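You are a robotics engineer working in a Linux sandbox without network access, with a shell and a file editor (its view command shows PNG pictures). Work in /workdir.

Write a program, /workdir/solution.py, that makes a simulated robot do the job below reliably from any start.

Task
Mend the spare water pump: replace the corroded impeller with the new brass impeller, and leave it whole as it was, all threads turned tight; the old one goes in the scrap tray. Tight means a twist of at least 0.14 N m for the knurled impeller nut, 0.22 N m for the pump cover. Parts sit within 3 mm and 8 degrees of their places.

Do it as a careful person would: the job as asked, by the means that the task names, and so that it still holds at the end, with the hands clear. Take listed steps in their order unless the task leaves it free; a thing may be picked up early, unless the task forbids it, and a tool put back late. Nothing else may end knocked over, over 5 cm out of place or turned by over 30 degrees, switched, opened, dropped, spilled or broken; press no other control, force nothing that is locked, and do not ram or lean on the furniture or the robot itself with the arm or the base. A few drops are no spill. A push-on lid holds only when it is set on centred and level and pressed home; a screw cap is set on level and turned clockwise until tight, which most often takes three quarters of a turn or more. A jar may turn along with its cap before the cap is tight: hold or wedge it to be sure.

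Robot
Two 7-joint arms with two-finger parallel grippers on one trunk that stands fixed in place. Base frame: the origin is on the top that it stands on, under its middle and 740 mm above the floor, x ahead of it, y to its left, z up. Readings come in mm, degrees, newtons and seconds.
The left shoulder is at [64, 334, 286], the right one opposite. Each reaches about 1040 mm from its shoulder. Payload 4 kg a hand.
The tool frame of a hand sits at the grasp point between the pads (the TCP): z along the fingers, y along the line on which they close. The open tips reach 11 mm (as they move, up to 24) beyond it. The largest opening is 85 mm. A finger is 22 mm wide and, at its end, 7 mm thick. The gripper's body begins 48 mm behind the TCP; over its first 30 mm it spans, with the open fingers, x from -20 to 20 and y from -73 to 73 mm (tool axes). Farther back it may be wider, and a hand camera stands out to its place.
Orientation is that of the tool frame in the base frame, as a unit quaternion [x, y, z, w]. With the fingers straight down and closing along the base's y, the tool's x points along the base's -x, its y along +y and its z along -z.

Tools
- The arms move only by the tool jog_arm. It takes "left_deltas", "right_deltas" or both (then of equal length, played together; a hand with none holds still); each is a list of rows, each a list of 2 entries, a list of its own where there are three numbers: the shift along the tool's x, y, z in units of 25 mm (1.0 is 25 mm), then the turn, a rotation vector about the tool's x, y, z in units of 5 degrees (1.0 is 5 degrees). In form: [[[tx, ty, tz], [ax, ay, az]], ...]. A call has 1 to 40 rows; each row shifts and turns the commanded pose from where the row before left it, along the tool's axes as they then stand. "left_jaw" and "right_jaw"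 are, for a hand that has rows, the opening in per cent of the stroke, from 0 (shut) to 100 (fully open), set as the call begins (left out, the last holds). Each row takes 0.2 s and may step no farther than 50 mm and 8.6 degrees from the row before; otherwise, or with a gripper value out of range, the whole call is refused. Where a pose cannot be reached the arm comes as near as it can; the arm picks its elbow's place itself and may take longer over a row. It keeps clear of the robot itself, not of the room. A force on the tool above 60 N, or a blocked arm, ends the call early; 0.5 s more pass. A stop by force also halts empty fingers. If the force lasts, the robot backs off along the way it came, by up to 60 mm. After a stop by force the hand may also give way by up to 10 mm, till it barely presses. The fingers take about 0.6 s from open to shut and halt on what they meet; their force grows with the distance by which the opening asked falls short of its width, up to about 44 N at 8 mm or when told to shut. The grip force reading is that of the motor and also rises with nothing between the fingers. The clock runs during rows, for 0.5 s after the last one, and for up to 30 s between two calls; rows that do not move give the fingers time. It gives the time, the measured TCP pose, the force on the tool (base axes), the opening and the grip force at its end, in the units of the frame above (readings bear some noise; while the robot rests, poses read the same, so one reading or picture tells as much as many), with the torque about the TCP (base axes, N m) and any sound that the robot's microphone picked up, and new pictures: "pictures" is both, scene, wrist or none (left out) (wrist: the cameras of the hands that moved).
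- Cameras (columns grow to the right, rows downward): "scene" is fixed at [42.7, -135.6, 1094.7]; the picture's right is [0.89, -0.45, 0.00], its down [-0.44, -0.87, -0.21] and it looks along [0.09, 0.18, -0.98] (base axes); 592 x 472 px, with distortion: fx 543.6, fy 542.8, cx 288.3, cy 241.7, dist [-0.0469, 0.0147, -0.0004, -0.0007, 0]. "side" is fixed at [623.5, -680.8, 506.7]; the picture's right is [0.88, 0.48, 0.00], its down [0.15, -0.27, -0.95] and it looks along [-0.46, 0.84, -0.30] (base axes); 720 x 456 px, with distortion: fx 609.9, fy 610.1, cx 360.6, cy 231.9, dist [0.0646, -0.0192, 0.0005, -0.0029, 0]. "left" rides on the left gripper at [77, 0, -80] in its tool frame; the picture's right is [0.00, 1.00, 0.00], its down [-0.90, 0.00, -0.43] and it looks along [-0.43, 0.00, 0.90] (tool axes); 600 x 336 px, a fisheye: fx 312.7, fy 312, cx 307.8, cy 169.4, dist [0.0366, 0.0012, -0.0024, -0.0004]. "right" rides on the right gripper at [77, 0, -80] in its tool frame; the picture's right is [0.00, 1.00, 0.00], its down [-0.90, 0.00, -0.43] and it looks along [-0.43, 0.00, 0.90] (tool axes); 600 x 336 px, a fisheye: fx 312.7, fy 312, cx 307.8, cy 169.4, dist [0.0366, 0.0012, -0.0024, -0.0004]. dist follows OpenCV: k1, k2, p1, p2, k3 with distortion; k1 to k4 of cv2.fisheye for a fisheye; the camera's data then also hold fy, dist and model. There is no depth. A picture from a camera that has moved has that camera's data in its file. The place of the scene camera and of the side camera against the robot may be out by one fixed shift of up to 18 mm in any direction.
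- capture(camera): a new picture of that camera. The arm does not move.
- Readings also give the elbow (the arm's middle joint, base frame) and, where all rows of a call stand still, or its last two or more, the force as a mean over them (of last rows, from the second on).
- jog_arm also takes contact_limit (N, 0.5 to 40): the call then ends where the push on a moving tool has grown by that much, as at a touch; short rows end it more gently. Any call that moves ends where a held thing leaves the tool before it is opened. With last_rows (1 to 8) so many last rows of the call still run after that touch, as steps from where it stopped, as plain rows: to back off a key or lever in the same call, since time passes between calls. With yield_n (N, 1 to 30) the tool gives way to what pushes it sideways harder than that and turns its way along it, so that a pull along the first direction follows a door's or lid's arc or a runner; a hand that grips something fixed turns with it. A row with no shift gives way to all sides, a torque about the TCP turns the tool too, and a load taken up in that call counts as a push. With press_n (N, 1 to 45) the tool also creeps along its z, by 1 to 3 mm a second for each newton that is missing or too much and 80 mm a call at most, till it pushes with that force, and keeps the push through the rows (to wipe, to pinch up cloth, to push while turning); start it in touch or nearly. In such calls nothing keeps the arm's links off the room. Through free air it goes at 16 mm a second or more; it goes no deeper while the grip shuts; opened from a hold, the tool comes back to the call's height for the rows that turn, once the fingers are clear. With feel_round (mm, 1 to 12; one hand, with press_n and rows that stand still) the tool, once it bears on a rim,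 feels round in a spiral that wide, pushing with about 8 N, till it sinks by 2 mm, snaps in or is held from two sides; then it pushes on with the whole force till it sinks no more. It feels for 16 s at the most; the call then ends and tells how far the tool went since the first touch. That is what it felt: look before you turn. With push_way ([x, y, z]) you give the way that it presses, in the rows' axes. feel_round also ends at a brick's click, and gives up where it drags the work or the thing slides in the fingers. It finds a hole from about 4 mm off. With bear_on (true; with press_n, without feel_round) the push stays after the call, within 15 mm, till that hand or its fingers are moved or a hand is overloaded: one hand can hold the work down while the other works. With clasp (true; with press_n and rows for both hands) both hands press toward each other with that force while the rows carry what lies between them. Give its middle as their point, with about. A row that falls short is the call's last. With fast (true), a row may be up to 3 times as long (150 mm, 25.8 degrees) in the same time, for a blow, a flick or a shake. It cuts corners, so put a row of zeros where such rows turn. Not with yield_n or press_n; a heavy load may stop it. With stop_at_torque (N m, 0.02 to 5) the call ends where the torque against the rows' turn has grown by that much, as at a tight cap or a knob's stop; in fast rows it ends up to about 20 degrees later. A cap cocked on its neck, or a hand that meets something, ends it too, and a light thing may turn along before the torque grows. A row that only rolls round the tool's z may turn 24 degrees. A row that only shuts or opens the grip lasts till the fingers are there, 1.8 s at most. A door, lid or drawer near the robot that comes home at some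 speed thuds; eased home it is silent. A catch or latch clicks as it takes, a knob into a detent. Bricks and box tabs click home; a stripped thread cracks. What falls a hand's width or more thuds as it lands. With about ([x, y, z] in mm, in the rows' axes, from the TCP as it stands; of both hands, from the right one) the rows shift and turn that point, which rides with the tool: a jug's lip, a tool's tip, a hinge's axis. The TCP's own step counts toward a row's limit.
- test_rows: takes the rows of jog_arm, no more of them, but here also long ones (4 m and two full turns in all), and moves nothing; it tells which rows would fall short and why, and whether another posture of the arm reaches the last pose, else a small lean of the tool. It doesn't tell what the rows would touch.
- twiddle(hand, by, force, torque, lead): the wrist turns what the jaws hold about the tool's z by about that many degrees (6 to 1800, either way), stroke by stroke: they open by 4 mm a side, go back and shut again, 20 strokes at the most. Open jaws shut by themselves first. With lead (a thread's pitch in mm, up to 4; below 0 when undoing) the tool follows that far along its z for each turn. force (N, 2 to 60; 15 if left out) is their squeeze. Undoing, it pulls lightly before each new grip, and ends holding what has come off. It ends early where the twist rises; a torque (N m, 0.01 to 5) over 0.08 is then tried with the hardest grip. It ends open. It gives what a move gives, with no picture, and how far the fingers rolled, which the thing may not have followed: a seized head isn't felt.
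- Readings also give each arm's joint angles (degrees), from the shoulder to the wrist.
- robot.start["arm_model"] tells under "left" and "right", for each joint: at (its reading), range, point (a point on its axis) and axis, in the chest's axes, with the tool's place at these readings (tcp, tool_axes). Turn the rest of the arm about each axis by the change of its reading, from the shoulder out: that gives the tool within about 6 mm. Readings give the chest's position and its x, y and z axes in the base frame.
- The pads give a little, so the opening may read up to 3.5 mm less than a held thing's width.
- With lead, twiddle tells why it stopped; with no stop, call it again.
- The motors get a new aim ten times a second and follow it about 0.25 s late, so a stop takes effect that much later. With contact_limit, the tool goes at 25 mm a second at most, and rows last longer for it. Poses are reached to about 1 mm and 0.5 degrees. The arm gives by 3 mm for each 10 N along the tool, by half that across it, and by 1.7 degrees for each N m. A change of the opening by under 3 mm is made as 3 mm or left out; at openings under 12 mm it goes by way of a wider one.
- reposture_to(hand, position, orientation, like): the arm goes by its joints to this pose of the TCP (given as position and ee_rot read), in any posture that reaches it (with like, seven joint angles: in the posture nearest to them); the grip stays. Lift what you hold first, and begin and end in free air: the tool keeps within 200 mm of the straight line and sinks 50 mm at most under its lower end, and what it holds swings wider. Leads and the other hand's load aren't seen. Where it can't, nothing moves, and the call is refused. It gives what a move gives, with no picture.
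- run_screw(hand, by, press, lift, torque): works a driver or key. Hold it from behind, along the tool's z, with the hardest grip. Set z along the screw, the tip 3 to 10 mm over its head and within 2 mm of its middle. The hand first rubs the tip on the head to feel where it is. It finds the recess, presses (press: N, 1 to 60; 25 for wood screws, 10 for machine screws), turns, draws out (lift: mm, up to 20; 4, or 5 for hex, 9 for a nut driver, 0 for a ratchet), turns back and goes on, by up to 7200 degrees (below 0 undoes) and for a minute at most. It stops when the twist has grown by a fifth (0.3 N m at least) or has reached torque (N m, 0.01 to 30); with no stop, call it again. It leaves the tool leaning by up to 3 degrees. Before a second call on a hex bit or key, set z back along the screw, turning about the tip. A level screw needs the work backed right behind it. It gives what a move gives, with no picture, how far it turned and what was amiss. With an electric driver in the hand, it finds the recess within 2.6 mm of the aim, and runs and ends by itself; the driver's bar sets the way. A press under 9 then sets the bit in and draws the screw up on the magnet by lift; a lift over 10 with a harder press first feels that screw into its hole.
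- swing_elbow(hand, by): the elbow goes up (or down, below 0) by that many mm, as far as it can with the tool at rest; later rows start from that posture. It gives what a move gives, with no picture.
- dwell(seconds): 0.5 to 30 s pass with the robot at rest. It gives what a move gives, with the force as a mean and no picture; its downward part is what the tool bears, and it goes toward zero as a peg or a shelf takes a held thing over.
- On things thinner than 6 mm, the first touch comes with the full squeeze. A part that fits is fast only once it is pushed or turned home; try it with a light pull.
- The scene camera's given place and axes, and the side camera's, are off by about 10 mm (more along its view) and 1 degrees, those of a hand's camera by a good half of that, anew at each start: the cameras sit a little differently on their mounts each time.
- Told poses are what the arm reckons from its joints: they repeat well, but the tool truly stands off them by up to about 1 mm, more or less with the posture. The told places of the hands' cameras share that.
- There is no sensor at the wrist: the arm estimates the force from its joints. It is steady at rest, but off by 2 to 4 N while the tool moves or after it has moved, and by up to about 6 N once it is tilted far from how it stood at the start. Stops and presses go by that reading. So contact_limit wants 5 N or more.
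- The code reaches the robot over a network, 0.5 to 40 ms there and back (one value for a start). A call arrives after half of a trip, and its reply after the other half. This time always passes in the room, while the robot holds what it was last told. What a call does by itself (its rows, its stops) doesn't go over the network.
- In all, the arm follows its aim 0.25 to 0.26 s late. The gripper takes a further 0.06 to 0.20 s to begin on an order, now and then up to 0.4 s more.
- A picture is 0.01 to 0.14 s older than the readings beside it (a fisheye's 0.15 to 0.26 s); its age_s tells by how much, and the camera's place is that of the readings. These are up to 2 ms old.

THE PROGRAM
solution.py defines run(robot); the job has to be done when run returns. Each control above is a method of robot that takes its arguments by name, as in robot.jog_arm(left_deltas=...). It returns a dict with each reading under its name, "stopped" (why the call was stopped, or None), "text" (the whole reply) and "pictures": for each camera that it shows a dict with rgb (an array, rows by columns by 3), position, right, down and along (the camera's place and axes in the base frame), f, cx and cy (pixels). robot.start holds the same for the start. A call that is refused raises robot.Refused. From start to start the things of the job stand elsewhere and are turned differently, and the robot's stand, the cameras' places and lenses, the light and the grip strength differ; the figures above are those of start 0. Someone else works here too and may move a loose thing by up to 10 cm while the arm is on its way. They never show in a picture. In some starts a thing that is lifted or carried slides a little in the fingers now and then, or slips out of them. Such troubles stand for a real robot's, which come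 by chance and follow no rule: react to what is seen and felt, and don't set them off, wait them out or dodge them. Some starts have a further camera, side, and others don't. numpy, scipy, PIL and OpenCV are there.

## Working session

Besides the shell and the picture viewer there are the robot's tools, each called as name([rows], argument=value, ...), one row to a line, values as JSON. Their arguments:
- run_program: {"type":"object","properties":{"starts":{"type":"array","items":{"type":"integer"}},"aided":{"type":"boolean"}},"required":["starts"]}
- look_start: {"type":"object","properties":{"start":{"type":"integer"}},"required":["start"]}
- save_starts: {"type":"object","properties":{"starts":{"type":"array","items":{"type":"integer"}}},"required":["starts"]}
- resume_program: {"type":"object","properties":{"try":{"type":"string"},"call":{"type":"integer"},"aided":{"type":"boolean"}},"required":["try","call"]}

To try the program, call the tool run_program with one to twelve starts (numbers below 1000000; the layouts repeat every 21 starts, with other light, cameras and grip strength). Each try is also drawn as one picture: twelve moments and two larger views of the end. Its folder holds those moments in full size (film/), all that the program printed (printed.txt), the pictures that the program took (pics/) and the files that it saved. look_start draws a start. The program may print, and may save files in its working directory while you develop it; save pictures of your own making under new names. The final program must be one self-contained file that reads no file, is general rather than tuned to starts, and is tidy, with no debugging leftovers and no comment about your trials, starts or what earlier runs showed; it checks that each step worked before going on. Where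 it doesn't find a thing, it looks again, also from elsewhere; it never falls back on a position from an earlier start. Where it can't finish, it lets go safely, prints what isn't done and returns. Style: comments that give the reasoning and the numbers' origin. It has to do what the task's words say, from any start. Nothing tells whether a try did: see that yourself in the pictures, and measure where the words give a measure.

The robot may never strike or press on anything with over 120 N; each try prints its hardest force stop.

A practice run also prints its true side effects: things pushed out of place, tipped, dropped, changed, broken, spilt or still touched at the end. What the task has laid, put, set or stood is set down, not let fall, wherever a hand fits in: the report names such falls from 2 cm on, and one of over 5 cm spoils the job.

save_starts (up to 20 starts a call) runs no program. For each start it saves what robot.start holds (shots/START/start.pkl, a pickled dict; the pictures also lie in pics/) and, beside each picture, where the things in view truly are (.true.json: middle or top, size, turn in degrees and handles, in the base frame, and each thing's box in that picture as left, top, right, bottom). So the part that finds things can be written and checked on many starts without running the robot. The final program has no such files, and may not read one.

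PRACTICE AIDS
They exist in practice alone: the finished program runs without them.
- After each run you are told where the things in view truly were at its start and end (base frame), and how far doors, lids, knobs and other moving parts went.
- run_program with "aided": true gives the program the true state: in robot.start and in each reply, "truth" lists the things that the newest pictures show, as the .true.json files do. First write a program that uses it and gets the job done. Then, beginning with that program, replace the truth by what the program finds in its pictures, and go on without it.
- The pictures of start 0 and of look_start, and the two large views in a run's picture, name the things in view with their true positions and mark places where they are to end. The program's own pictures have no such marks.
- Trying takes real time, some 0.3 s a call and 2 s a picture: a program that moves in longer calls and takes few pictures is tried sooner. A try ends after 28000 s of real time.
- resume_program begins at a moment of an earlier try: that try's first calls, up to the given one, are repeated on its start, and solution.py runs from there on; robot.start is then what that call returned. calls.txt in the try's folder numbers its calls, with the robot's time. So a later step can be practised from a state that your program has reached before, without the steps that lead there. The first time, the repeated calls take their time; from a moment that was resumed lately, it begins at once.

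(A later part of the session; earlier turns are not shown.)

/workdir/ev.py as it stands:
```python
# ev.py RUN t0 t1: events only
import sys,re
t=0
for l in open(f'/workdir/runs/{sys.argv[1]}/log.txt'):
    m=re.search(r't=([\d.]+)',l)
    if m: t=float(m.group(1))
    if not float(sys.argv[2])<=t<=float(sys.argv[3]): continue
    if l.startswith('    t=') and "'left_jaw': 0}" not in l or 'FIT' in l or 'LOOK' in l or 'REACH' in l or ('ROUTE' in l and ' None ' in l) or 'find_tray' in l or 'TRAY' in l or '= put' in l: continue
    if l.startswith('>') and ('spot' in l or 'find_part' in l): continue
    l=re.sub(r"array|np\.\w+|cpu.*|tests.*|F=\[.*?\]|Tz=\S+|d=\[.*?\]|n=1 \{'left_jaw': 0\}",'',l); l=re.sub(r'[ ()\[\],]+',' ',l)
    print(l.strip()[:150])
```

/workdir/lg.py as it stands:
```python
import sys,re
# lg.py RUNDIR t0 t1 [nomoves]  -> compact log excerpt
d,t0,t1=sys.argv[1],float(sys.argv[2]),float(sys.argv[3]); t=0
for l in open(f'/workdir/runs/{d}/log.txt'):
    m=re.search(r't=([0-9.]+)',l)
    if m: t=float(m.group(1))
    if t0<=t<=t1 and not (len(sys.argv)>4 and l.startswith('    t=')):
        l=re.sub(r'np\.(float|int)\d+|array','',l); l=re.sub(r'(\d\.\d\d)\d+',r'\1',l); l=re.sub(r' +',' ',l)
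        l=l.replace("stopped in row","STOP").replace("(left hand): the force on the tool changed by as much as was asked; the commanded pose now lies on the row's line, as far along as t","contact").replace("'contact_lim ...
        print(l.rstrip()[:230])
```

```bash
cd /workdir && python3 ev.py 042_start244 300 400 | head -20; echo; python3 lg.py 042_start250 750 765 | cut -c1-200 | head; echo;  python3 ev.py 042_start248 640 1560 | grep -v "^> \|>> pick\|= refit\|^t=" | awk '!s[$0]++' | head -70
```

```text
>> lay_aside:impeller nut t=300
!! lay_aside Slip ' dropped impeller nut '
!! put_aside Slip ' dropped impeller nut '
> recover:impeller nut t=304
PART None 196.6 243.9 g0 tilt 0 yaw -8 False true 164. -143. 146. -142.0 90 WRONG
PART None 196.6 243.9 g0 tilt 0 yaw -8 False true 164. -143. 146. -142.0 90 WRONG
> put_aside:impeller nut t=377
> find_shaft t=377
SHAFT 0.12991714 150. -130. 140. 90.0 0
> scrap:corroded impeller t=400

 t=750.4 n=1 {jaw: 40.58} p=[298.3 -61.8 25.2] d=[ 1.1 -0.8 -0.1] yaw=99 lean=38 F=[-0.2, 1.6, 3.8] Tz=0.09 w=34.4 g=0.0
 t=751.2 n=1 p=[294.1 -39.3 56.2] d=[ 0.6 -0.1 0.3] yaw=99 lean=38 F=[-0.1, -0.7, 3.0] Tz=-0.13 w=34.4 g=0.0
>>> spot:impeller nut t=751
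 t=751.9 n=1 p=[294.1 -39.4 55.7] d=[ 0.6 -0.2 -0.2] yaw=99 lean=38 F=[0.0, -0.7, 3.0] Tz=-0.12 w=34.4 g=0.0
 LOOK 48
 FIT 0.39 (([302.7, -75. ]), ([1. , 0.3, 0. ]), 0)
 PART False [300.1 -78.7] g0 tilt 90 yaw 324 False true (([304., -77., 10.]), -169.0, 90) cpu 0.8
 t=762.2 n=35 p=[ 146.4 -130.7 220. ] d=[-1.2 -0.3 -1.2] yaw=-81 F=[1.7, 0.9, 1.9] Tz=0.04 w=34.4 g=0.1 J=[98, 27, 28, 90, 167, -66, -167] E=658.0
 t=763.4 n=3 p=[ 146.5 -130.1 330.4] d=[-1.1 0.3 0.4] yaw=-81 F=[0.6, 1.2, 1.4] Tz=0.05 w=34.4 g=0.0
 !! straighten Refused('it found no way there; nothing moved')

PART None 171.5 -132.2 g127 tilt 90 yaw 0 False true 171. -130. 152. 83.0 93
>>> fish:brass impeller t=659
ROUTE 171.5 -132.2 slant -90 90 8 4 162.5 -132.2 242. -90.0 0
>> lay_aside:brass impeller t=670
ROUTE 289.7 -90.6 slant 90 90 8 4 280.7 -90.6 115. -90.0 0
PART False 289.7 -90.6 g0 tilt 128 yaw 0 False true 289. -88. 24. 90.0 90
PART None 89.3 -125.2 g0 tilt 128 yaw -174 False true 289. -88. 24. 90.0 90 WRONG
>>> recover:brass impeller t=777
PART None 146.2 88.2 g4 tilt 128 yaw -104 False true 289. -88. 24. 90.0 90 WRONG
ROUTE 146.2 88.2 slant 108 -108 52 4 142.6 73.5 87.5 76.26315789473682 -20
PART True 137.6 57.5 g4 tilt 0 yaw 67 False true 289. -88. 24. 90.0 90 WRONG
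>>> recover:brass impeller t=907
PART None -80.3 -39.3 g0 tilt 128 yaw -161 False true 289. -88. 24. 90.0 90 WRONG
ROUTE -80.3 -39.3 slant 108 108 52 5 -94.6 -44.3 83.5 -160.5789473684211 20
PART False -80.3 -39.3 g0 tilt 128 yaw -161 False true 289. -88. 24. 90.0 90
>>> recover:brass impeller t=1044
PART None -83.3 -37.7 g0 tilt 128 yaw -180 False true 289. -88. 24. 90.0 90 WRONG
ROUTE -83.3 -37.7 slant 160 118 52 4 -98.9 -53.6 77.9 -134.5263157894737 20
PART True -91.6 -38.9 g0 tilt 180 yaw -180 False true 289. -88. 24. 90.0 90 WRONG
ROUTE -91.6 -38.9 slant 142 142 52 4 -91.2 -78.9 72.2 -89.5263157894737 38
PART False -91.6 -38.9 g0 tilt 180 yaw -180 False true 289. -88. 24. 90.0 90
>>> recover:brass impeller t=1188
PART None 285.6 -91.4 g0 tilt 128 yaw -165 False true 289. -88. 24. 90.0 90
ROUTE 285.6 -91.4 slant 128 -128 52 4 292.4 -89.5 87.4 15.4736842105263 0
PART True 279.7 -92.6 g0 tilt 128 yaw -168 False true 289. -88. 24. 90.0 90 WRONG
>> lay_aside:brass impeller t=1301
ROUTE 289.7 129.4 slant -128 -128 52 4 241.9 118.8 77.2 -167.5263157894737 38
PART True 275.5 129.4 g0 tilt 128 yaw -177 False true 279. 130. 16. -101.0 129
ROUTE 275.5 129.4 slant 108 108 52 4 260.4 128.5 83.5 -176.5263157894737 20
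PART True 276.7 129.4 g0 tilt 128 yaw -177 False true 279. 130. 16. -101.0 129
>> lay_aside:brass impeller t=1353
ROUTE 279.7 129.4 slant 108 108 52 4 311.9 165.7 76.7 -131.5263157894737 -38
PART True 296.7 148.4 g0 tilt 0 yaw 4 False true 298. 150. 12. -20.0 0
ROUTE 296.7 148.4 slant 0 0 22.3 4 296.7 148.4 86.5 -131.09387397766113 0
PART True 297.5 148.9 g0 tilt 0 yaw 2 False true 298. 150. 12. -20.0 0
>> seat:brass impeller t=1403
= seat True
ROUTE 300.3 -156.8 slant 90 -90 20.5 4 300.3 -156.8 63.8 -30.0 0
PART True 299.7 -191.8 g0 tilt 90 yaw 138 False true 299. -192. 10. 136.0 90
ROUTE 299.7 -191.8 slant 90 -38 22 4 299.7 -191.8 63.8 -132.0 0
PART False 299.7 -191.8 g0 tilt 90 yaw 138 False true 299. -192. 10. 136.0 90
>>> recover:impeller nut t=1434
```

```bash
cd /workdir && ls && wc -l src/*.py && cat src/head.py && cat build.sh
```

```text
__pycache__
build.sh
cal.py
cal2.py
col.py
data.py
dev.py
drops.py
ed.py
ev.py
lg.py
mont.py
ov.py
pics
runs
shots
show.py
slips.py
solution.py
src
src_030
src_032
src_038
src_039
src_040
src_042
start0
t1.py
t10.py
t11.py
t12.py
t13.out
t13.py
t14.py
t15.out
t15.py
t16.py
t17.py
t18.py
t19.py
t2.py
t20.py
t21.py
t22.py
t23.py
t24.py
t25.py
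t26.py
t27.out
t27.py
t28.out
t28.py
t29.py
t3.py
t30.py
t31.py
t4.py
t5.py
t6.py
t7.py
t8.py
t9.py
v
x_042.py
x_drop.py
x_fault.py
x_gym.py
x_head.py
x_map.py
x_post.py
  264 src/arm.py
   65 src/arm0.py
  152 src/head.py
   98 src/hook.py
  713 src/job.py
   30 src/look.py
   18 src/reach.py
  319 src/see.py
 1659 total
"""Mends the spare water pump: the corroded impeller comes out and the brass one goes in.

The pump comes apart from the top: screw cover, diffuser ring, knurled nut, impeller. The left arm
does all the work and lays the parts on bare table; the right arm is folded out of its way. Parts
are found by their round edges in the left hand's camera, which is first calibrated on the cover.

Lengths are in mm and angles in degrees, in the base frame, whose z = 0 is the table top. A pose of
the hand is (place of the TCP, yaw, lean): yaw is the bearing of its camera side, counted on past
a full turn, and lean tips its body toward that side.
"""
from contextlib import suppress
from dataclasses import dataclass, field
from itertools import groupby, islice, product
from operator import itemgetter
from typing import Callable

import cv2
import numpy as np
from scipy import ndimage
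from scipy.optimize import least_squares
from scipy.spatial.transform import Rotation

HIGH = 240        # TCP height at which the fingers clear the closed pump (198) by 18
LOW = 125         # the same for what lies on the table: the cover (58) and a part hanging under the TCP (49)
SURVEY = 330      # from here the camera takes in some 400 to each side, at about 1.3 mm a pixel
HEAD = 120        # what is higher than this lies in or on the pump's head, whose floor is at 128 and rim at 152
LEAN = 38         # any more, and the camera would touch the table
TRIES = 12        # standing a part up again takes up to four
STILL = [[0, 0, 0], [0, 0, 0]]
LEVEL, UP = np.eye(3)[:2], np.eye(3)[2]
FIT = itemgetter(0)


class Trouble(Exception):
    """The step cannot be done."""


class Slip(Trouble):
    """The part has left the fingers."""


class Blocked(Trouble):
    """The arm did not get where it was sent."""


@dataclass(eq=False)
class Part:
    """A part of the pump: how it is made, and how it is believed to lie. Heights are over its foot."""
    name: str
    body: tuple           # a disc and a hub on it: radius and height of the one, radius and top of the other
    edges: list           # round edges seen from above, as (radius, height); the first lies in the top face
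    under: list           # the same from below
    colour: Callable      # tests the logs of its red, green and blue (white is 5.6)
    grip: float           # height of the TCP when it is held by its hub
    width: float          # across the flats of the hub
    rim: tuple            # the other place to hold it: height, distance from its axis, width
    seat: float           # height of its foot over the table when it is home in the pump
    coloured: float = 0.9  # the share of it that passes that test
    turns: float = 0.0    # thread: turns from its start to tight
    pitch: float = 0.0
    tight: float = 0.0    # N m, from the task
    square: float = 0.0   # side of the square hole, if it has one
    in_pump: bool = True
    loose: bool = False   # off its thread
    fell: bool = False    # it was not set down where it lies
    place: np.ndarray = None  # of its middle, outside the pump
    ground: float = 0.0   # height of what it lies on there
    axis: np.ndarray = field(default_factory=UP.copy)  # from its foot to its top
    yaw: float = 0.0      # a yaw of the hand at which the pads meet flats; on its side, that of its axis
    seat_yaw: float = 0.0

    @property
    def radius(self):
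        return self.body[0]

    @property
    def top(self):
        return self.body[3]

    @property
    def tilts(self):
        """How its axis can be tilted on a flat ground: on its foot, on the edges of disc and hub, on its head."""
        disc, rim, hub, top = self.body
        return 0, 90 + np.degrees(np.arctan2(disc - hub, top - rim)), 180

    @property
    def tilted(self):
        return abs(self.axis[2]) < 0.99

    @property
    def propped(self):
        """It leans on something, or lies in the pump's head."""
        return self.ground > HEAD or np.abs(bearing(self.tilts)[0] - self.axis[2]).min() > 0.01

    @property
    def standoff(self):
        """From so far back along the fingers, they are clear of it however it lies, and it is in full view."""
        return self.radius + 25

    def height(self, axis):
        """How high its middle is over the ground when its axis points that way."""
        disc, rim, hub, top = self.body
        return max(radius * np.hypot(*axis[:2]) + (top / 2 - height) * axis[2]
                   for radius, height in ((disc, 0), (disc, rim), (hub, top)))

    def postures(self, propped=False):
        """The ways its axis can point, some 15 degrees apart."""
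        tilts = range(0, 181, 15) if propped else self.tilts
        return [np.r_[side * bearing(angle), up] for up, side in map(bearing, tilts)
                for angle in np.linspace(0, 360, 1 + round(23 * side), endpoint=False)]


def pump_parts():
    """The sizes are those of this make of pump, measured with the jaws, by touch and in pictures.
    Each grip leaves the fingertips 2 or 3 over whatever lies under the gripped step."""
    impeller = dict(body=(26, 6, 12, 24), edges=[(5.7, 24), (26, 2)], under=[(26, 0), (5.7, 0)],
                    grip=35.5, width=22.3, rim=(3, 0, 52), seat=128, square=11)
    return (
        Part("pump cover", (47.5, 20, 20, 58), [(8.5, 58), (20, 57), (47.5, 20)], [(47.5, 0), (22, 17)],
             lambda r, g, b: b > r + 0.05,  # blue, however pale under glare
             grip=49, width=54.7, rim=(4, 45.5, 4), seat=140, turns=2, pitch=2.2, tight=0.22),
        Part("diffuser ring", (35, 6, 21, 30), [(15, 30), (21, 30), (35, 2)], [(35, 0), (15, 0)],
             lambda r, g, b: (abs(r - b) < 0.35) & (abs(g - r + 0.05) < 0.17) & (g < 4.7),  # black
             grip=36, width=41.9, rim=(3, 0, 70), seat=140),
        Part("impeller nut", (11, 0, 11, 14), [(11, 14), (3, 14)], [(11, 0), (3, 0)],
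             lambda r, g, b: (abs(r - b) < 0.35) & (abs(g - r + 0.05) < 0.17) & (g > 3.6),  # steel
             grip=26.5, width=20.5, rim=(7, 0, 20.5), seat=152, coloured=0.6, turns=6.5, pitch=1.0, tight=0.14),
        Part("corroded impeller", **impeller,
             colour=lambda r, g, b: (g > r + 0.05) & (g > b) & (g < 5.3)),  # verdigris
        Part("brass impeller", **impeller, in_pump=False,
             colour=lambda r, g, b: (r > g - 0.08) & (g > b + 0.4) | (g > 5.3)))  # yellower than wood, or white with glare


def wrap(angle, period=360.0):
    return (angle + period / 2) % period - period / 2


def bearing(angle):
    return np.array([np.cos(np.radians(angle)), np.sin(np.radians(angle))])


def heading(way):
    return np.degrees(np.arctan2(way[1], way[0]))


def apart(a, b):
    """Distance in the plane of the table."""
    return np.linalg.norm(np.asarray(a)[..., :2] - np.asarray(b)[..., :2], axis=-1)


# ---------------------------------------------------------------------------------------- seeing

#!/bin/sh
# build.sh [dev [extra.py]] -> solution.py
cd /workdir
cat src/head.py src/see.py src/arm.py src/job.py > solution.py
[ "$1" = dev ] && cat src/hook.py >> solution.py
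[ -n "$2" ] && cat "$2" >> solution.py
python3 -c "import ast;ast.parse(open('solution.py').read())" && wc -l solution.py
```

```bash
cd /workdir && cat src/see.py
```

```text
class View:
    """One picture, with the geometry of the camera that took it."""

    def __init__(self, picture, mount=np.zeros(6), shift=np.zeros(2)):
        """`mount` is how the camera truly sits: a shift and a turn, in its own axes. `shift` is in the base frame."""
        self.picture, self.rgb = picture, picture["rgb"]
        axes = np.column_stack([picture["right"], picture["down"], picture["along"]])
        self.place = picture["position"] + axes @ mount[:3] + np.r_[shift, 0]
        self.axes = axes @ Rotation.from_rotvec(np.radians(mount[3:])).as_matrix()
        self.focal = np.array([picture["f"], picture.get("fy", picture["f"])])
        self.middle = np.array([picture["cx"], picture["cy"]])
        self.dist = np.array(picture.get("dist", [0] * 5), float)
        self.fisheye = picture.get("model") == "fisheye"

    def pixels(self, points):
        """Where points of the base frame show in the picture; far outside it if behind the lens."""
        x, y, z = np.moveaxis((points - self.place) @ self.axes, -1, 0)
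        k, side = self.dist, np.hypot(x, y) + 1e-9
        angle = np.arctan2(side, z)
        if self.fisheye:
            scale = angle * np.polyval([*k[3::-1], 1], angle ** 2) / side
            u, v = x * scale, y * scale
        else:
            x, y = x / np.maximum(z, 1), y / np.maximum(z, 1)
            r2 = x * x + y * y
            scale = np.polyval([k[4], k[1], k[0], 1], r2)
            u = x * scale + 2 * k[2] * x * y + k[3] * (r2 + 2 * x * x)
            v = y * scale + 2 * k[3] * x * y + k[2] * (r2 + 2 * y * y)
        ahead = angle < (1.3 if self.fisheye else 0.8)  # the lens formulas fold back beyond this
        return np.where(ahead[..., None], np.stack([u, v], -1) * self.focal + self.middle, -99)

    def pixel_size(self, xy, z):
        return np.linalg.norm(self.place - [*xy, z]) / self.focal[0]

    def plan(self, xy, z, count, cell, ways=LEVEL):
        """A plane through that point, with columns and rows along these two ways: `count` cells to each
        side of it. Gives the log of the colours, and what is in view."""
        steps = np.arange(-count, count + 1) * cell
        uv = self.pixels(np.dstack(np.meshgrid(steps, steps)) @ ways + [*xy, z]).astype("f4")
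        rgb = cv2.remap(self.rgb, uv[..., 0], uv[..., 1], cv2.INTER_LINEAR, borderMode=cv2.BORDER_REPLICATE)
        seen = ((uv >= 0) & (uv <= np.array(self.rgb.shape[1::-1]) - 1)).all(-1)
        return np.log(rgb.astype("f4") + 12), seen  # the 12 keeps the grain of black parts small

    def edges(self, xy, z, count, cell, ways=LEVEL):
        """Edges in that plane as complex numbers: twice the edge's direction as the phase, and a
        size that is near 1 for any clear edge, so glare and dim light count alike."""
        colour, seen = self.plan(xy, z, count, cell, ways)
        colour = cv2.GaussianBlur(colour, (0, 0), 0.8)
        slope = (cv2.Sobel(colour, -1, 1, 0) + 1j * cv2.Sobel(colour, -1, 0, 1)) / 8
        faint = 0.03  # a change of 3 % from cell to cell is still wood grain or noise
        size = (np.abs(slope) ** 2).sum(-1) + 3 * faint ** 2
        return (slope ** 2).sum(-1) / size * ndimage.binary_erosion(seen, iterations=2)

    def shows(self, part, places, z):
        """Whether the picture has the part's colour round each of these places, by the median of three rings."""
        rings = np.concatenate([share * part.radius * bearing(np.arange(0, 360, 30)).T for share in (0.35, 0.6, 0.8)])
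        uv = self.pixels(np.insert(np.asarray(places)[..., None, :] + rings, 2, z, axis=-1))
        u, v = np.moveaxis(np.clip(np.round(uv), 0, np.array(self.rgb.shape[1::-1]) - 1).astype(int), -1, 0)
        return part.colour(*np.moveaxis(np.log(np.median(self.rgb[v, u], axis=-2) + 12), -1, 0))


def circle(radius):
    """An outline: its points and their normals, as complex numbers."""
    normals = np.exp(2j * np.pi * np.arange(96) / 96)
    return radius * normals, normals


def oblong(length, width, yaw):
    along = np.linspace(-0.42, 0.42, 24)  # short of the corners, which are rounded
    points = np.concatenate([length / 2 + 1j * width * along, length * along + 0.5j * width])
    normals = np.repeat([1, 1j], along.size)
    turn = np.exp(1j * np.radians(yaw))
    return np.append(points, -points) * turn, np.append(normals, normals) * turn


def agreement(edges, outline, cell):
    """For each cell, how well the edges follow the outline laid round it, from -1 to 1."""
    points, normals = outline
    half = int(np.abs(points).max() / cell) + 2
    stencil = np.zeros((2 * half + 1, 2 * half + 1), complex)
    column, row = half + points.real / cell, half + points.imag / cell
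    for r in (np.floor(row), np.floor(row) + 1):
        for c in (np.floor(column), np.floor(column) + 1):
            share = (1 - np.abs(row - r)) * (1 - np.abs(column - c)) / points.size
            np.add.at(stencil, (r.astype(int), c.astype(int)), share * normals ** 2)
    return sum(cv2.filter2D(pick(edges).astype("f4"), -1, pick(stencil).astype("f4"), borderType=cv2.BORDER_CONSTANT)
               for pick in (np.real, np.imag))


def peaks(fit, xy, count, cell, reach, most):
    """The best hilltops of a map within `reach` of its middle, as (fit, place), between cells."""
    steps = np.arange(-count, count + 1) * cell
    tops = (fit == ndimage.maximum_filter(fit, 7)) & (np.hypot(*np.meshgrid(steps, steps)) <= reach) & (fit > 0)
    found = []
    for row, column in sorted(np.argwhere(tops), key=lambda at: -fit[tuple(at)])[:most]:
        fine = [(c - a) / (2 * (2 * b - a - c) + 1e-9)
                for a, b, c in (fit[row, column - 1:column + 2], fit[row - 1:row + 2, column])]
        found.append((float(fit[row, column]), xy + steps[[column, row]] + cell * np.array(fine)))
    return found


def match(view, circles, xy, foot, reach, most=6):
    """Places near xy where a round part shows. `circles` are its edges: (radius, height over its foot)."""
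    cell = view.pixel_size(xy, foot + max(height for _, height in circles))
    count = int((reach + max(radius for radius, _ in circles)) / cell) + 4
    fit = np.mean([agreement(view.edges(xy, foot + height, count, cell), circle(radius), cell)
                   for radius, height in circles], axis=0)
    return peaks(fit, np.asarray(xy, float), count, cell, reach, most)


def sightings(view, part, xy, foot, reach):
    """Places near xy that have the part's edges and colour, as (fit, place), the best first.
    A part in clear view fits by 0.6 to 0.9; glare or fingers in the way bring that down to 0.4."""
    return [(fit, place) for fit, place in match(view, part.edges, xy, foot, reach)
            if fit > 0.35 and view.shows(part, place, foot + part.top / 2)]


def outline(part, axis, sight):
    """The edges of a part that show from the direction `sight`: points, from its middle, and the steps between them."""
    disc, rim, hub, top = part.body
    across = np.cross(axis, sight + 1e-6)
    across /= np.linalg.norm(across)
    turn = np.linspace(0, 2 * np.pi, 33)[:, None]
    ring = np.cos(turn) * across + np.sin(turn) * np.cross(across, axis)  # the near half comes first
    from_top, on_side = sight @ axis > 0, abs(axis[2]) < 0.9
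    lines = [radius * ring + height * axis for radius, height in (part.edges if from_top else part.under)]
    for radius, low, high in ((disc, 0, rim), (hub, rim, top)):
        if on_side and high > low:
            flank = np.linspace(low, high, 5)[:, None] * axis
            lines += [flank + radius * across, flank - radius * across, radius * ring[:17] + (low if from_top else high) * axis]
    points = np.concatenate([line[1:] + line[:-1] for line in lines]) / 2
    steps = np.concatenate([np.diff(line, axis=0) for line in lines])
    hidden = np.zeros(len(points), bool)
    if on_side:
        rays = points[:, None] + np.arange(3, 2 * disc, 2)[:, None] * sight
        height = rays @ axis
        radius = np.sqrt(np.abs((rays ** 2).sum(-1) - height ** 2))
        hidden = ((np.abs(height - top / 2) < top / 2 - 0.3) & (radius < np.where(height < rim, disc, hub) - 0.8)).any(axis=1)
        hollow = slice(0 if from_top else 32 * len(part.under))  # what is in the underside shows through its mouth
        hidden[hollow] = ((radius > disc) & (height > 0.3)).any(axis=1)[hollow]
    return points[~hidden] - top / 2 * axis, steps[~hidden]


def likeness(view, part, axes, xy, offsets, ground, cell, coloured=0.0):
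    """How well the edges follow a part's outline, for each of its axes and each offset from xy, in the plane
    that faces the camera there. What the outline lacks of the share `coloured` in the part's colour is taken off."""
    sight = np.r_[xy, ground + part.top / 2] - view.place
    distance = np.linalg.norm(sight)
    sight, across = sight / distance, np.cross(sight, view.axes[:, 1])
    across /= np.linalg.norm(across)
    ways, count = np.array([across, np.cross(sight, across)]), int(1.6 * (np.abs(offsets).max() + part.radius) / cell)
    plane = xy, ground + part.top / 2, count, cell, ways
    edges, onto, fits = view.edges(*plane).astype("c8"), [1, 1j] @ ways, []
    if not edges.any():  # out of view
        return np.zeros((len(axes), len(offsets)))
    colour = ndimage.maximum_filter(part.colour(*cv2.split(cv2.GaussianBlur(view.plan(*plane)[0], (0, 0), 0.8))), 3)
    for axis in axes:
        points, steps = outline(part, axis, -sight)
        points[:, 2] += part.height(axis) - part.top / 2
        depth = 1 + np.add.outer(offsets @ sight[:2], points @ sight, dtype="f4") / distance
        at = np.add.outer(offsets @ onto[:2], points @ onto, dtype="c8") / (depth * cell) + (count + 0.5) * (1 + 1j)
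        at = np.clip(at.imag.astype(int), 0, 2 * count), np.clip(at.real.astype(int), 0, 2 * count)
        way = steps @ onto - (points @ onto) * (steps @ sight) / distance + 1e-6
        length = np.abs(way)
        lack = np.maximum(coloured - colour[at] @ length / length.sum(), 0) if coloured else 0
        fits.append(-(edges[at] @ (way.conj() ** 2 / length)).real / length.sum() - lack)
    return np.array(fits)


def lattice(reach, cell):
    """Offsets from -reach to reach in x and y, as rows and columns of (x, y)."""
    steps = np.arange(-(reach // cell), reach // cell + 1) * cell
    return np.dstack(np.meshgrid(steps, steps))


def posture(views, part, xy, reach, ground, axes, trust=0.0):
    """How a part near xy lies: (fit, place, axis, ground). The two views that show it best decide; the
    wrong colour costs 0.3. Up to `trust` is taken off for each of place and axis, as they differ from what is believed."""
    cell = max(part.radius / 22, min(view.pixel_size(xy, ground) for view in views))
    grid, fits = lattice(reach, cell), []
    offsets = grid.reshape(-1, 2)
    for view in views:
        wrong = cv2.resize(1.0 - view.shows(part, xy + grid[::4, ::4], ground + part.top / 2), grid.shape[:2])
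        fits.append(likeness(view, part, axes, xy, offsets, ground, cell) - 0.3 * wrong.ravel())
    fits = np.sort(fits, axis=0)[-2:].mean(axis=0)
    fits -= trust * np.add.outer(np.array(axes) @ part.axis < 0.9, apart(offsets, (0, 0)) / reach)
    axis, offset = np.unravel_index(fits.argmax(), fits.shape)
    return float(fits.max()), xy + offsets[offset], axes[axis], ground


def posture_in_head(views, part, xy):
    """The same for a part that lies any way in or on the head of a pump at xy, but for where the shaft is (up to 163).
    The head is full of edges, so all views have to agree and the colour counts for more."""
    cell, grounds = max(part.radius / 13, 1.3), np.arange(min(part.seat, 133) - 1, 166, 5)
    axes, offsets = np.array(part.postures(propped=True)), lattice(42, cell).reshape(-1, 2)
    fits = np.mean([[likeness(view, part, axes, xy, offsets, ground, cell, part.coloured) for ground in grounds]
                    for view in views], axis=0)
    middles = np.add.outer(grounds, [part.height(axis) for axis in axes])
    fits -= np.multiply.outer(middles < 165, apart(offsets, (0, 0)) < 10)
    ground, axis, offset = np.unravel_index(fits.argmax(), fits.shape)
    return float(fits.max()), xy + offsets[offset], axes[axis], grounds[ground]


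def fit_on_seat(views, part, xy):
    """How well a part fits that sits level on the axis of that pump, home or up to 20 higher."""
    cell, offsets = max(part.radius / 22, 0.7), lattice(5, 1).reshape(-1, 2)
    return np.mean([[likeness(view, part, [UP], xy, offsets, part.seat + rise, cell, part.coloured)
                     for rise in range(0, 21, 4)] for view in views], axis=0).max()


def match_tray(view, xy, reach, most=3):
    """The same for the scrap tray, by its rim: 118 by 98, 22 high, turned any way."""
    cell = max(view.pixel_size(xy, 22), 1.5)
    count = int((reach + 80) / cell) + 4
    edges = view.edges(xy, 22, count, cell)
    fit = np.max([agreement(edges, oblong(118, 98, yaw), cell) for yaw in range(0, 180, 4)], axis=0)
    return peaks(fit, np.asarray(xy, float), count, cell, reach, most)


def square_yaw(view, xy, z, side):
    """How a square of this side round xy is turned (it repeats every 90 degrees), and how clearly."""
    cell = view.pixel_size(xy, z) / 1.5
    count = int(side / cell) + 4
    edges = view.edges(xy, z, count, cell)
    steps = np.arange(-count, count + 1) * cell
    near = np.hypot(*np.meshgrid(steps, steps)) < 0.72 * side
    total = (edges[near] ** 2 * np.abs(edges[near])).sum()
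    return np.degrees(np.angle(total)) / 4, np.abs(total) / (np.abs(edges[near]) ** 3).sum()


def calibrate(pictures, cover, xy):
    """Finds how the hand's camera sits, from pictures of the dot on the cover taken at several heights
    and yaws: an error of the camera turns with the hand and the dot does not. Gives the dot's place,
    the camera's mount, and in how many pictures the two agree."""
    height = cover.seat + cover.top
    guess = np.r_[xy, np.zeros(6)]

    def misses(x):
        """How far each picture puts the dot from x[:2], in mm."""
        views = [(View(picture, x[2:]), dot) for picture, dot in dots]
        return np.array([(view.pixels(np.r_[x[:2], height]) - dot) * view.pixel_size(x[:2], height) for view, dot in views])

    def misfit(x):
        # Weights: the arm's poses are good to about 0.5; the mount is told to about 5, and 0.5 degrees.
        return np.r_[misses(x).ravel() / 0.5, x[2:5] / 5, x[5:] / 0.5]

    for edges, reach in ((cover.edges, 45), (cover.edges, 20), (cover.edges[:1], 5)):  # the whole cover, then its dot
        views = [View(picture, guess[2:]) for picture in pictures]
        dots = [(view.picture, view.pixels(np.r_[place, height])) for view in views
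                for _, place in match(view, edges, guess[:2], cover.seat, reach, 1)]
        for loss in ("soft_l1", "cauchy"):  # a glint taken for the dot loses its weight
            guess = least_squares(misfit, guess, loss=loss, f_scale=3).x
    return guess[:2], guess[2:], int(np.sum(np.linalg.norm(misses(guess).reshape(-1, 2), axis=1) < 2))


class Table:
    """A map of where the table round the pump has been seen bare."""
    COUNT, CELL = 160, 2.5

    def __init__(self, middle, feet):
        steps = np.arange(-self.COUNT, self.COUNT + 1) * self.CELL
        self.middle, self.places = middle, middle + np.dstack(np.meshgrid(steps, steps))
        self.bare = np.zeros(self.places.shape[:2], bool)
        # The hand gets no nearer than 100 to where the robot stands, and a part may stray by 100.
        self.crowded = np.maximum(200 - np.min([apart(self.places, foot) for foot in feet], axis=0), 0)

    def read(self, view):
        """What a view shows well, and what of that is bare: it has the hue of most of the wood near the pump, and no edges."""
        colour, seen = view.plan(self.middle, 0, self.COUNT, self.CELL)
        seen &= apart(self.places, view.place) < 1.2 * view.place[2]  # a flat glance sees under things
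        r, g, b = cv2.split(cv2.GaussianBlur(colour, (0, 0), 1.2))
        red, green, light = r - b, g - (r + b) / 2, (r + g + b) / 3
        wood = seen & (red > 0.28) & (apart(self.places, self.middle) < 260)
        if wood.sum() < 300:
            return seen, np.zeros_like(seen)
        even = np.hypot(cv2.Sobel(light, -1, 1, 0), cv2.Sobel(light, -1, 0, 1)) / 8 < 0.07
        alike = (np.abs(red - np.median(red[wood])) < 0.17) & (np.abs(green - np.median(green[wood])) < 0.05)
        return seen, seen & even & alike

    def add(self, view):
        self.bare |= self.read(view)[1]

    def suspects(self, view, part):
        """The middles of the squares of 40 by 40 in which a view shows some of the part's colour."""
        colour, _ = view.plan(self.middle, 0, self.COUNT, self.CELL)
        seen, bare = self.read(view)
        share = ndimage.uniform_filter((seen & ~bare & part.colour(*cv2.split(colour))).astype(float), 16)
        return self.places[::16, ::16][share[::16, ::16] > 0.02]

    def cell(self, places):
        steps = np.round((np.asarray(places)[..., :2] - self.middle) / self.CELL) + self.COUNT
        return tuple(np.clip(steps, 0, 2 * self.COUNT).astype(int).T[::-1])

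    def under(self, things, margin):
        return np.any([apart(self.places, xy) < radius + margin for xy, radius, *_ in things], axis=0)

    def room(self, ground):
        """For each cell, how far that ground reaches all round it."""
        return ndimage.distance_transform_edt(np.pad(ground, 1))[1:-1, 1:-1] * self.CELL

    def spots(self, things, radius, near):
        """Places to lay a part: those with room for the fingers as well first, and the nearer."""
        room = self.room(ndimage.binary_opening(self.bare, iterations=3) & ~self.under(things, 0))[::4, ::4]
        places = self.places[::4, ::4]
        merit = np.minimum(room, radius + 35) - 0.1 * apart(places, near) - 0.3 * self.crowded[::4, ::4]
        merit[room < max(radius + 12, 38)] = -np.inf  # 38: the open fingers round the smallest parts
        while np.isfinite(merit.max()):
            best = places[np.unravel_index(merit.argmax(), merit.shape)]
            yield best
            merit[apart(places, best) < 35] = -np.inf

    def known(self, things):
        """A test for places that are well inside bare table or known things, so that nothing tall stands there."""
        room = self.room(ndimage.binary_opening(self.bare, iterations=3) | self.under(things, 30))
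        return lambda places: np.all(room[self.cell(places)] > 30)


# ---------------------------------------------------------------------------------------- moving
```

```bash
cd /workdir && cat src/arm.py
```

```text
def tool_axes(yaw, lean=0.0):
    c, s = bearing(yaw)
    down = np.array([[c, s, 0], [s, -c, 0], [0, 0, -1]])
    return down @ Rotation.from_rotvec([0, -np.radians(lean), 0]).as_matrix()


def tool_pose(model, chest, joints):
    """Place and axes of a tool at these joint angles."""
    turn, shift = np.eye(3), np.zeros(3)
    for at, point, axis, joint in zip(model["at"], model["point"], model["axis"], joints):
        one = Rotation.from_rotvec(np.radians(joint - at) * np.array(axis) / np.linalg.norm(axis)).as_matrix()
        shift = shift + turn @ (point - one @ point)
        turn = turn @ one
    return chest + turn @ model["tcp"] + shift, turn @ np.transpose(model["tool_axes"])


def backed(pose, distance):
    """The pose that lies so far back along the fingers."""
    place, yaw, lean = pose
    return place - distance * tool_axes(yaw, lean)[:, 2], yaw, lean


def tips(width):
    """How far the fingertips reach beyond the TCP at this opening."""
    return 24 - 13 * (width / 85) ** 3


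def clearance(balls, things):
    """The least gap between balls (x, y, z, radius) and upright cylinders (place, radius, bottom, top)."""
    z = balls[:, 2]
    return min((np.hypot(np.maximum(apart(balls, xy) - radius, 0), z - np.clip(z, bottom, top)) - balls[:, 3]).min()
               for xy, radius, bottom, top in things)


@dataclass(eq=False)
class Hold:
    """How a part sits in the hand: its middle and axis in the tool's frame, and its width between the pads."""
    part: Part
    middle: np.ndarray
    axis: np.ndarray
    width: float
    room: float = 7  # between it and each pad of the open hand

    @classmethod
    def on(cls, part, axis=UP, yaw=0, lean=0):
        """The hold that a hand at this yaw and lean has on a part whose axis points that way, if any."""
        def corner(angle):  # the pads bear 7 from their ends and are 22 wide, so a corner dips this far below that
            return np.abs(bearing(angle)) @ [7, 11]

        axes = tool_axes(yaw, lean)
        hold, (height, aside, width) = cls(part, None, axis @ axes, None), part.rim
        if hold.askew:  # the jaws span all of it, and it turns between them as it will
            height, width = part.top / 2, 2 * part.radius
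        elif axis[2] > 0.9 or abs(hold.slant) < (97 if aside else 45):  # by the hub; beyond 97 the fingers would cut through the disc
            height, aside, width = part.grip - tips(part.width) + corner(hold.slant), 0, part.width
        if width > 75 or aside and abs(hold.slant) < 140:  # the cover is too wide to span: a finger has to go into its skirt
            return None
        pinch = (height - part.top / 2) * axis
        pinch[2] = max(pinch[2], 2.5 + corner(lean) - part.height(axis))
        hold.middle, hold.width = [0, aside, tips(width) - 7] - pinch @ axes, width
        return hold

    @property
    def askew(self):
        return abs(self.axis[1]) > 0.3

    @property
    def straight(self):
        return self.axis[2] < -0.99

    @property
    def jaw(self):
        return min(self.width + 2 * self.room, 85)

    @property
    def slant(self):
        """How far the part is tilted toward the camera's side when the hand is upright."""
        return round(np.degrees(np.arctan2(self.axis[0], -self.axis[2])))

    @property
    def carry(self):
        """The TCP height for crossing the open pump: the highest that can be under a part is the
        diffuser, at 170, and 16 are left for a part that has slid in the fingers."""
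        return self.pose((0, 0), 186, 0, 0)[0][2]

    def pose(self, xy, ground, yaw, lean):
        """The hand's pose when the part touches that ground, with its middle over xy."""
        axes = tool_axes(yaw, lean)
        return np.r_[xy, ground + self.part.height(axes @ self.axis)] - axes @ self.middle, yaw, lean

    def tipping(self, yaw, lean):
        """How far beside its place the part is let go, if it will then tip onto its foot about the edge that touches."""
        part, axis = self.part, tool_axes(yaw, lean) @ self.axis
        return axis[:2] * (part.top / 2 + part.radius * np.hypot(*axis[:2]) / (1 + axis[2])) if axis[2] > 0.5 else 0

    def balls(self, pose):
        """The open hand as balls: fingers, body, wrist and camera; and last the part."""
        fingers = [(0, side * (self.jaw / 2 + out), z, radius)
                   for out, z, radius in ((3, 14, 11), (9, -10, 14), (18, -35, 17), (25, -62, 21)) for side in (-1, 1)]
        body = [(0, 0, -62, 21), (0, 0, -105, 42), (0, 0, -150, 45), (0, 0, -200, 60), (77, 0, -85, 30)]
        balls = np.array(fingers + body + [(*self.middle, self.part.radius)])
        return np.column_stack([pose[0] + balls[:, :3] @ tool_axes(*pose[1:]).T, balls[:, 3]])


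class Arm:
    """The left arm. Rows add to the commanded pose, not the measured one, so that is kept here as `aim`."""

    def __init__(self, robot):
        self.robot, self.read = robot, robot.start
        self.load = None
        self.lean = 0.0
        self.take_measured()

    @property
    def place(self):
        return np.array(self.read["left_position"], float)

    @property
    def axes(self):
        return Rotation.from_quat(self.read["left_ee_rot"]).as_matrix()

    @property
    def pose(self):
        return self.aim.copy(), self.yaw, self.lean

    def straight_yaw(self, xy):
        """The yaw over xy at which the wrist is in the middle of its range."""
        return heading(np.asarray(xy[:2]) - self.robot.start["arm_model"]["left"]["point"][0][:2])

    def take_measured(self):
        """In free air, and after most stops, the arm is commanded to where it is."""
        self.aim, self.aim_axes = self.place, self.axes
        rough = self.straight_yaw(self.aim) - self.read["left_joint angles"][6]  # tells which full turn it is in
        self.yaw = rough + wrap(np.degrees(np.arctan2(self.aim_axes[0, 1], -self.aim_axes[1, 1])) - rough)

    def settle(self):
        """Lets the arm come to rest in free air. Friction leaves it within 0.6 of the commanded place;
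        what is beyond that has crept into the reckoning here, and is taken out."""
        self.send([STILL])
        off = self.place - self.aim
        self.aim = self.aim + off - np.clip(off, -0.6, 0.6)

    def rows(self, way, step=48, turn=8):
        """Rows for straight legs through these poses. A row may be 50 and 8.6 degrees long, a mere roll 24."""
        place, axes, yaw, lean, rows = self.aim, self.aim_axes, self.yaw, self.lean, []
        for goal, to_yaw, to_lean in way:
            shift = np.asarray(goal, float) - place
            askew = Rotation.from_matrix(tool_axes(yaw, lean).T @ axes).as_rotvec()
            angle = np.hypot(to_yaw - yaw, to_lean - lean) + np.degrees(np.linalg.norm(askew))
            roll = np.allclose([*shift, *askew, lean, to_lean], 0)
            count = int(np.ceil(max(np.linalg.norm(shift) / step, angle / max(turn, 23 * roll)) - 1e-6))
            for part in np.arange(1, count + 1) / count:
                then = tool_axes(yaw + (to_yaw - yaw) * part, lean + (to_lean - lean) * part)
                then = then @ Rotation.from_rotvec(askew * (1 - part)).as_matrix()
                rows.append([np.round(axes.T @ shift / count / 25, 6).tolist(),
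                             np.round(np.degrees(Rotation.from_matrix(axes.T @ then).as_rotvec()) / 5, 6).tolist()])
                axes = then
            place, yaw, lean = place + shift, to_yaw, to_lean
        return rows or [STILL]

    def reaches(self, *way):
        rows = self.rows(way, 1000, 20)  # short turns keep to the real path, but only 40 rows can be tested
        try:
            return "every row is in reach" in self.robot.test_rows(left_deltas=rows if len(rows) <= 40 else self.rows(way, 1000, 60))["text"]
        except self.robot.Refused:  # longer than can be tested
            return False

    def send(self, rows, **options):
        """Runs rows, and tells why they were stopped, if they were. Raises Slip if the load is gone."""
        for first in range(0, len(rows), 40):
            self.read = self.robot.jog_arm(left_deltas=rows[first:first + 40], **options)
            stop = self.read["stopped"] or ""
            if self.load and ("left the tool" in stop or not self.holds(self.load)):
                raise Slip(f"the {self.load.part.name} slipped from the fingers")
            if stop:
                break
        return stop

    def run(self, way, step=48, **options):
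        rows = self.rows(way, step)
        place, self.yaw, self.lean = way[-1]
        self.aim, self.aim_axes = np.array(place, float), tool_axes(self.yaw, self.lean)
        return self.send(rows, **options)

    def is_off(self):
        turned = np.degrees(Rotation.from_matrix(self.axes.T @ self.aim_axes).magnitude())
        return np.linalg.norm(self.place - self.aim) > 6 or turned > 5

    def check(self, stop):
        """A pose out of reach is not told as a stop, so the measured pose is compared too, once the
        arm has had time to catch up."""
        if not stop and self.is_off():
            stop = self.send([STILL] * 5)
        if stop or self.is_off():
            self.take_measured()
            raise Blocked(f"the arm did not get where it was sent ({stop or 'out of reach'})")

    def travel(self, way, **options):
        """A load goes at half speed, 120 mm/s, so that it is not flung if it slips."""
        self.check(self.run(way, 24 if self.load else 48, **options))

    def move(self, place, yaw=None, lean=None):
        self.travel([(place, self.yaw if yaw is None else yaw, self.lean if lean is None else lean)])

    def roll(self, yaw):
        self.move(self.aim, yaw)

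    def slide(self, shift, step=4, force=7):
        """Moves gently by that much. True if something holds it back. The force reading wanders by
        some 4 N, so a touch counts only if a second push gets no farther."""
        goal, along = (self.aim + shift, self.yaw, self.lean), shift / np.linalg.norm(shift)
        while True:
            before = self.place
            stop = self.run([goal], step, contact_limit=force)
            short = along @ (self.aim - self.place)
            if "row's line" in stop:
                self.aim -= short * along
                if along @ (self.place - before) < 1.5:
                    return True
            elif short > 3.5 and not stop and "out of reach" not in self.read["text"]:  # touched too late for a stop
                self.move(self.aim - short * along)
                return True
            else:
                self.check(stop)
                return False

    def slide_to(self, z, **options):
        return self.slide((z - self.aim[2]) * UP, **options)

    def press(self, rows, **options):
        """Rows with a steady push. They leave the commanded pose some mm off, until `come_free`."""
        self.send(rows, **options)
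        self.take_measured()

    def come_free(self, z):
        """Rises out of touch, where the commanded pose can be read off the measured one again."""
        self.send(self.rows([(np.r_[self.aim[:2], z], self.yaw, self.lean)], 15) + [STILL] * 2)
        self.take_measured()

    def holds(self, hold):
        # The pads give by some 2, and a part is up to a tenth wider at its corners than at its flats.
        play = hold.width - 3 if hold.askew else max(3.5, hold.width / 10)
        return self.read["left_finger_force"] > 8 and abs(self.read["left_width"] - hold.width) < play

    def grip(self, hold):
        self.send([STILL], left_jaw=0)
        if not self.holds(hold):
            raise Slip(f"the fingers missed the {hold.part.name}")
        self.load = hold

    def open(self, width):
        self.load = None
        self.send([STILL], left_jaw=min(width / 0.85, 100))

    def reposture(self, hand, joints):
        place, axes = tool_pose(self.robot.start["arm_model"][hand], np.array(self.read["chest position"]), joints)
        self.read = self.robot.reposture_to(hand=hand, position=place.tolist(), like=list(joints),
                                            orientation=Rotation.from_matrix(axes).as_quat().tolist())
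        if self.read["stopped"]:
            raise Trouble(f"the {hand} arm was stopped ({self.read['stopped']})")


# --------------------------------------------------------------------------------------- the job
```

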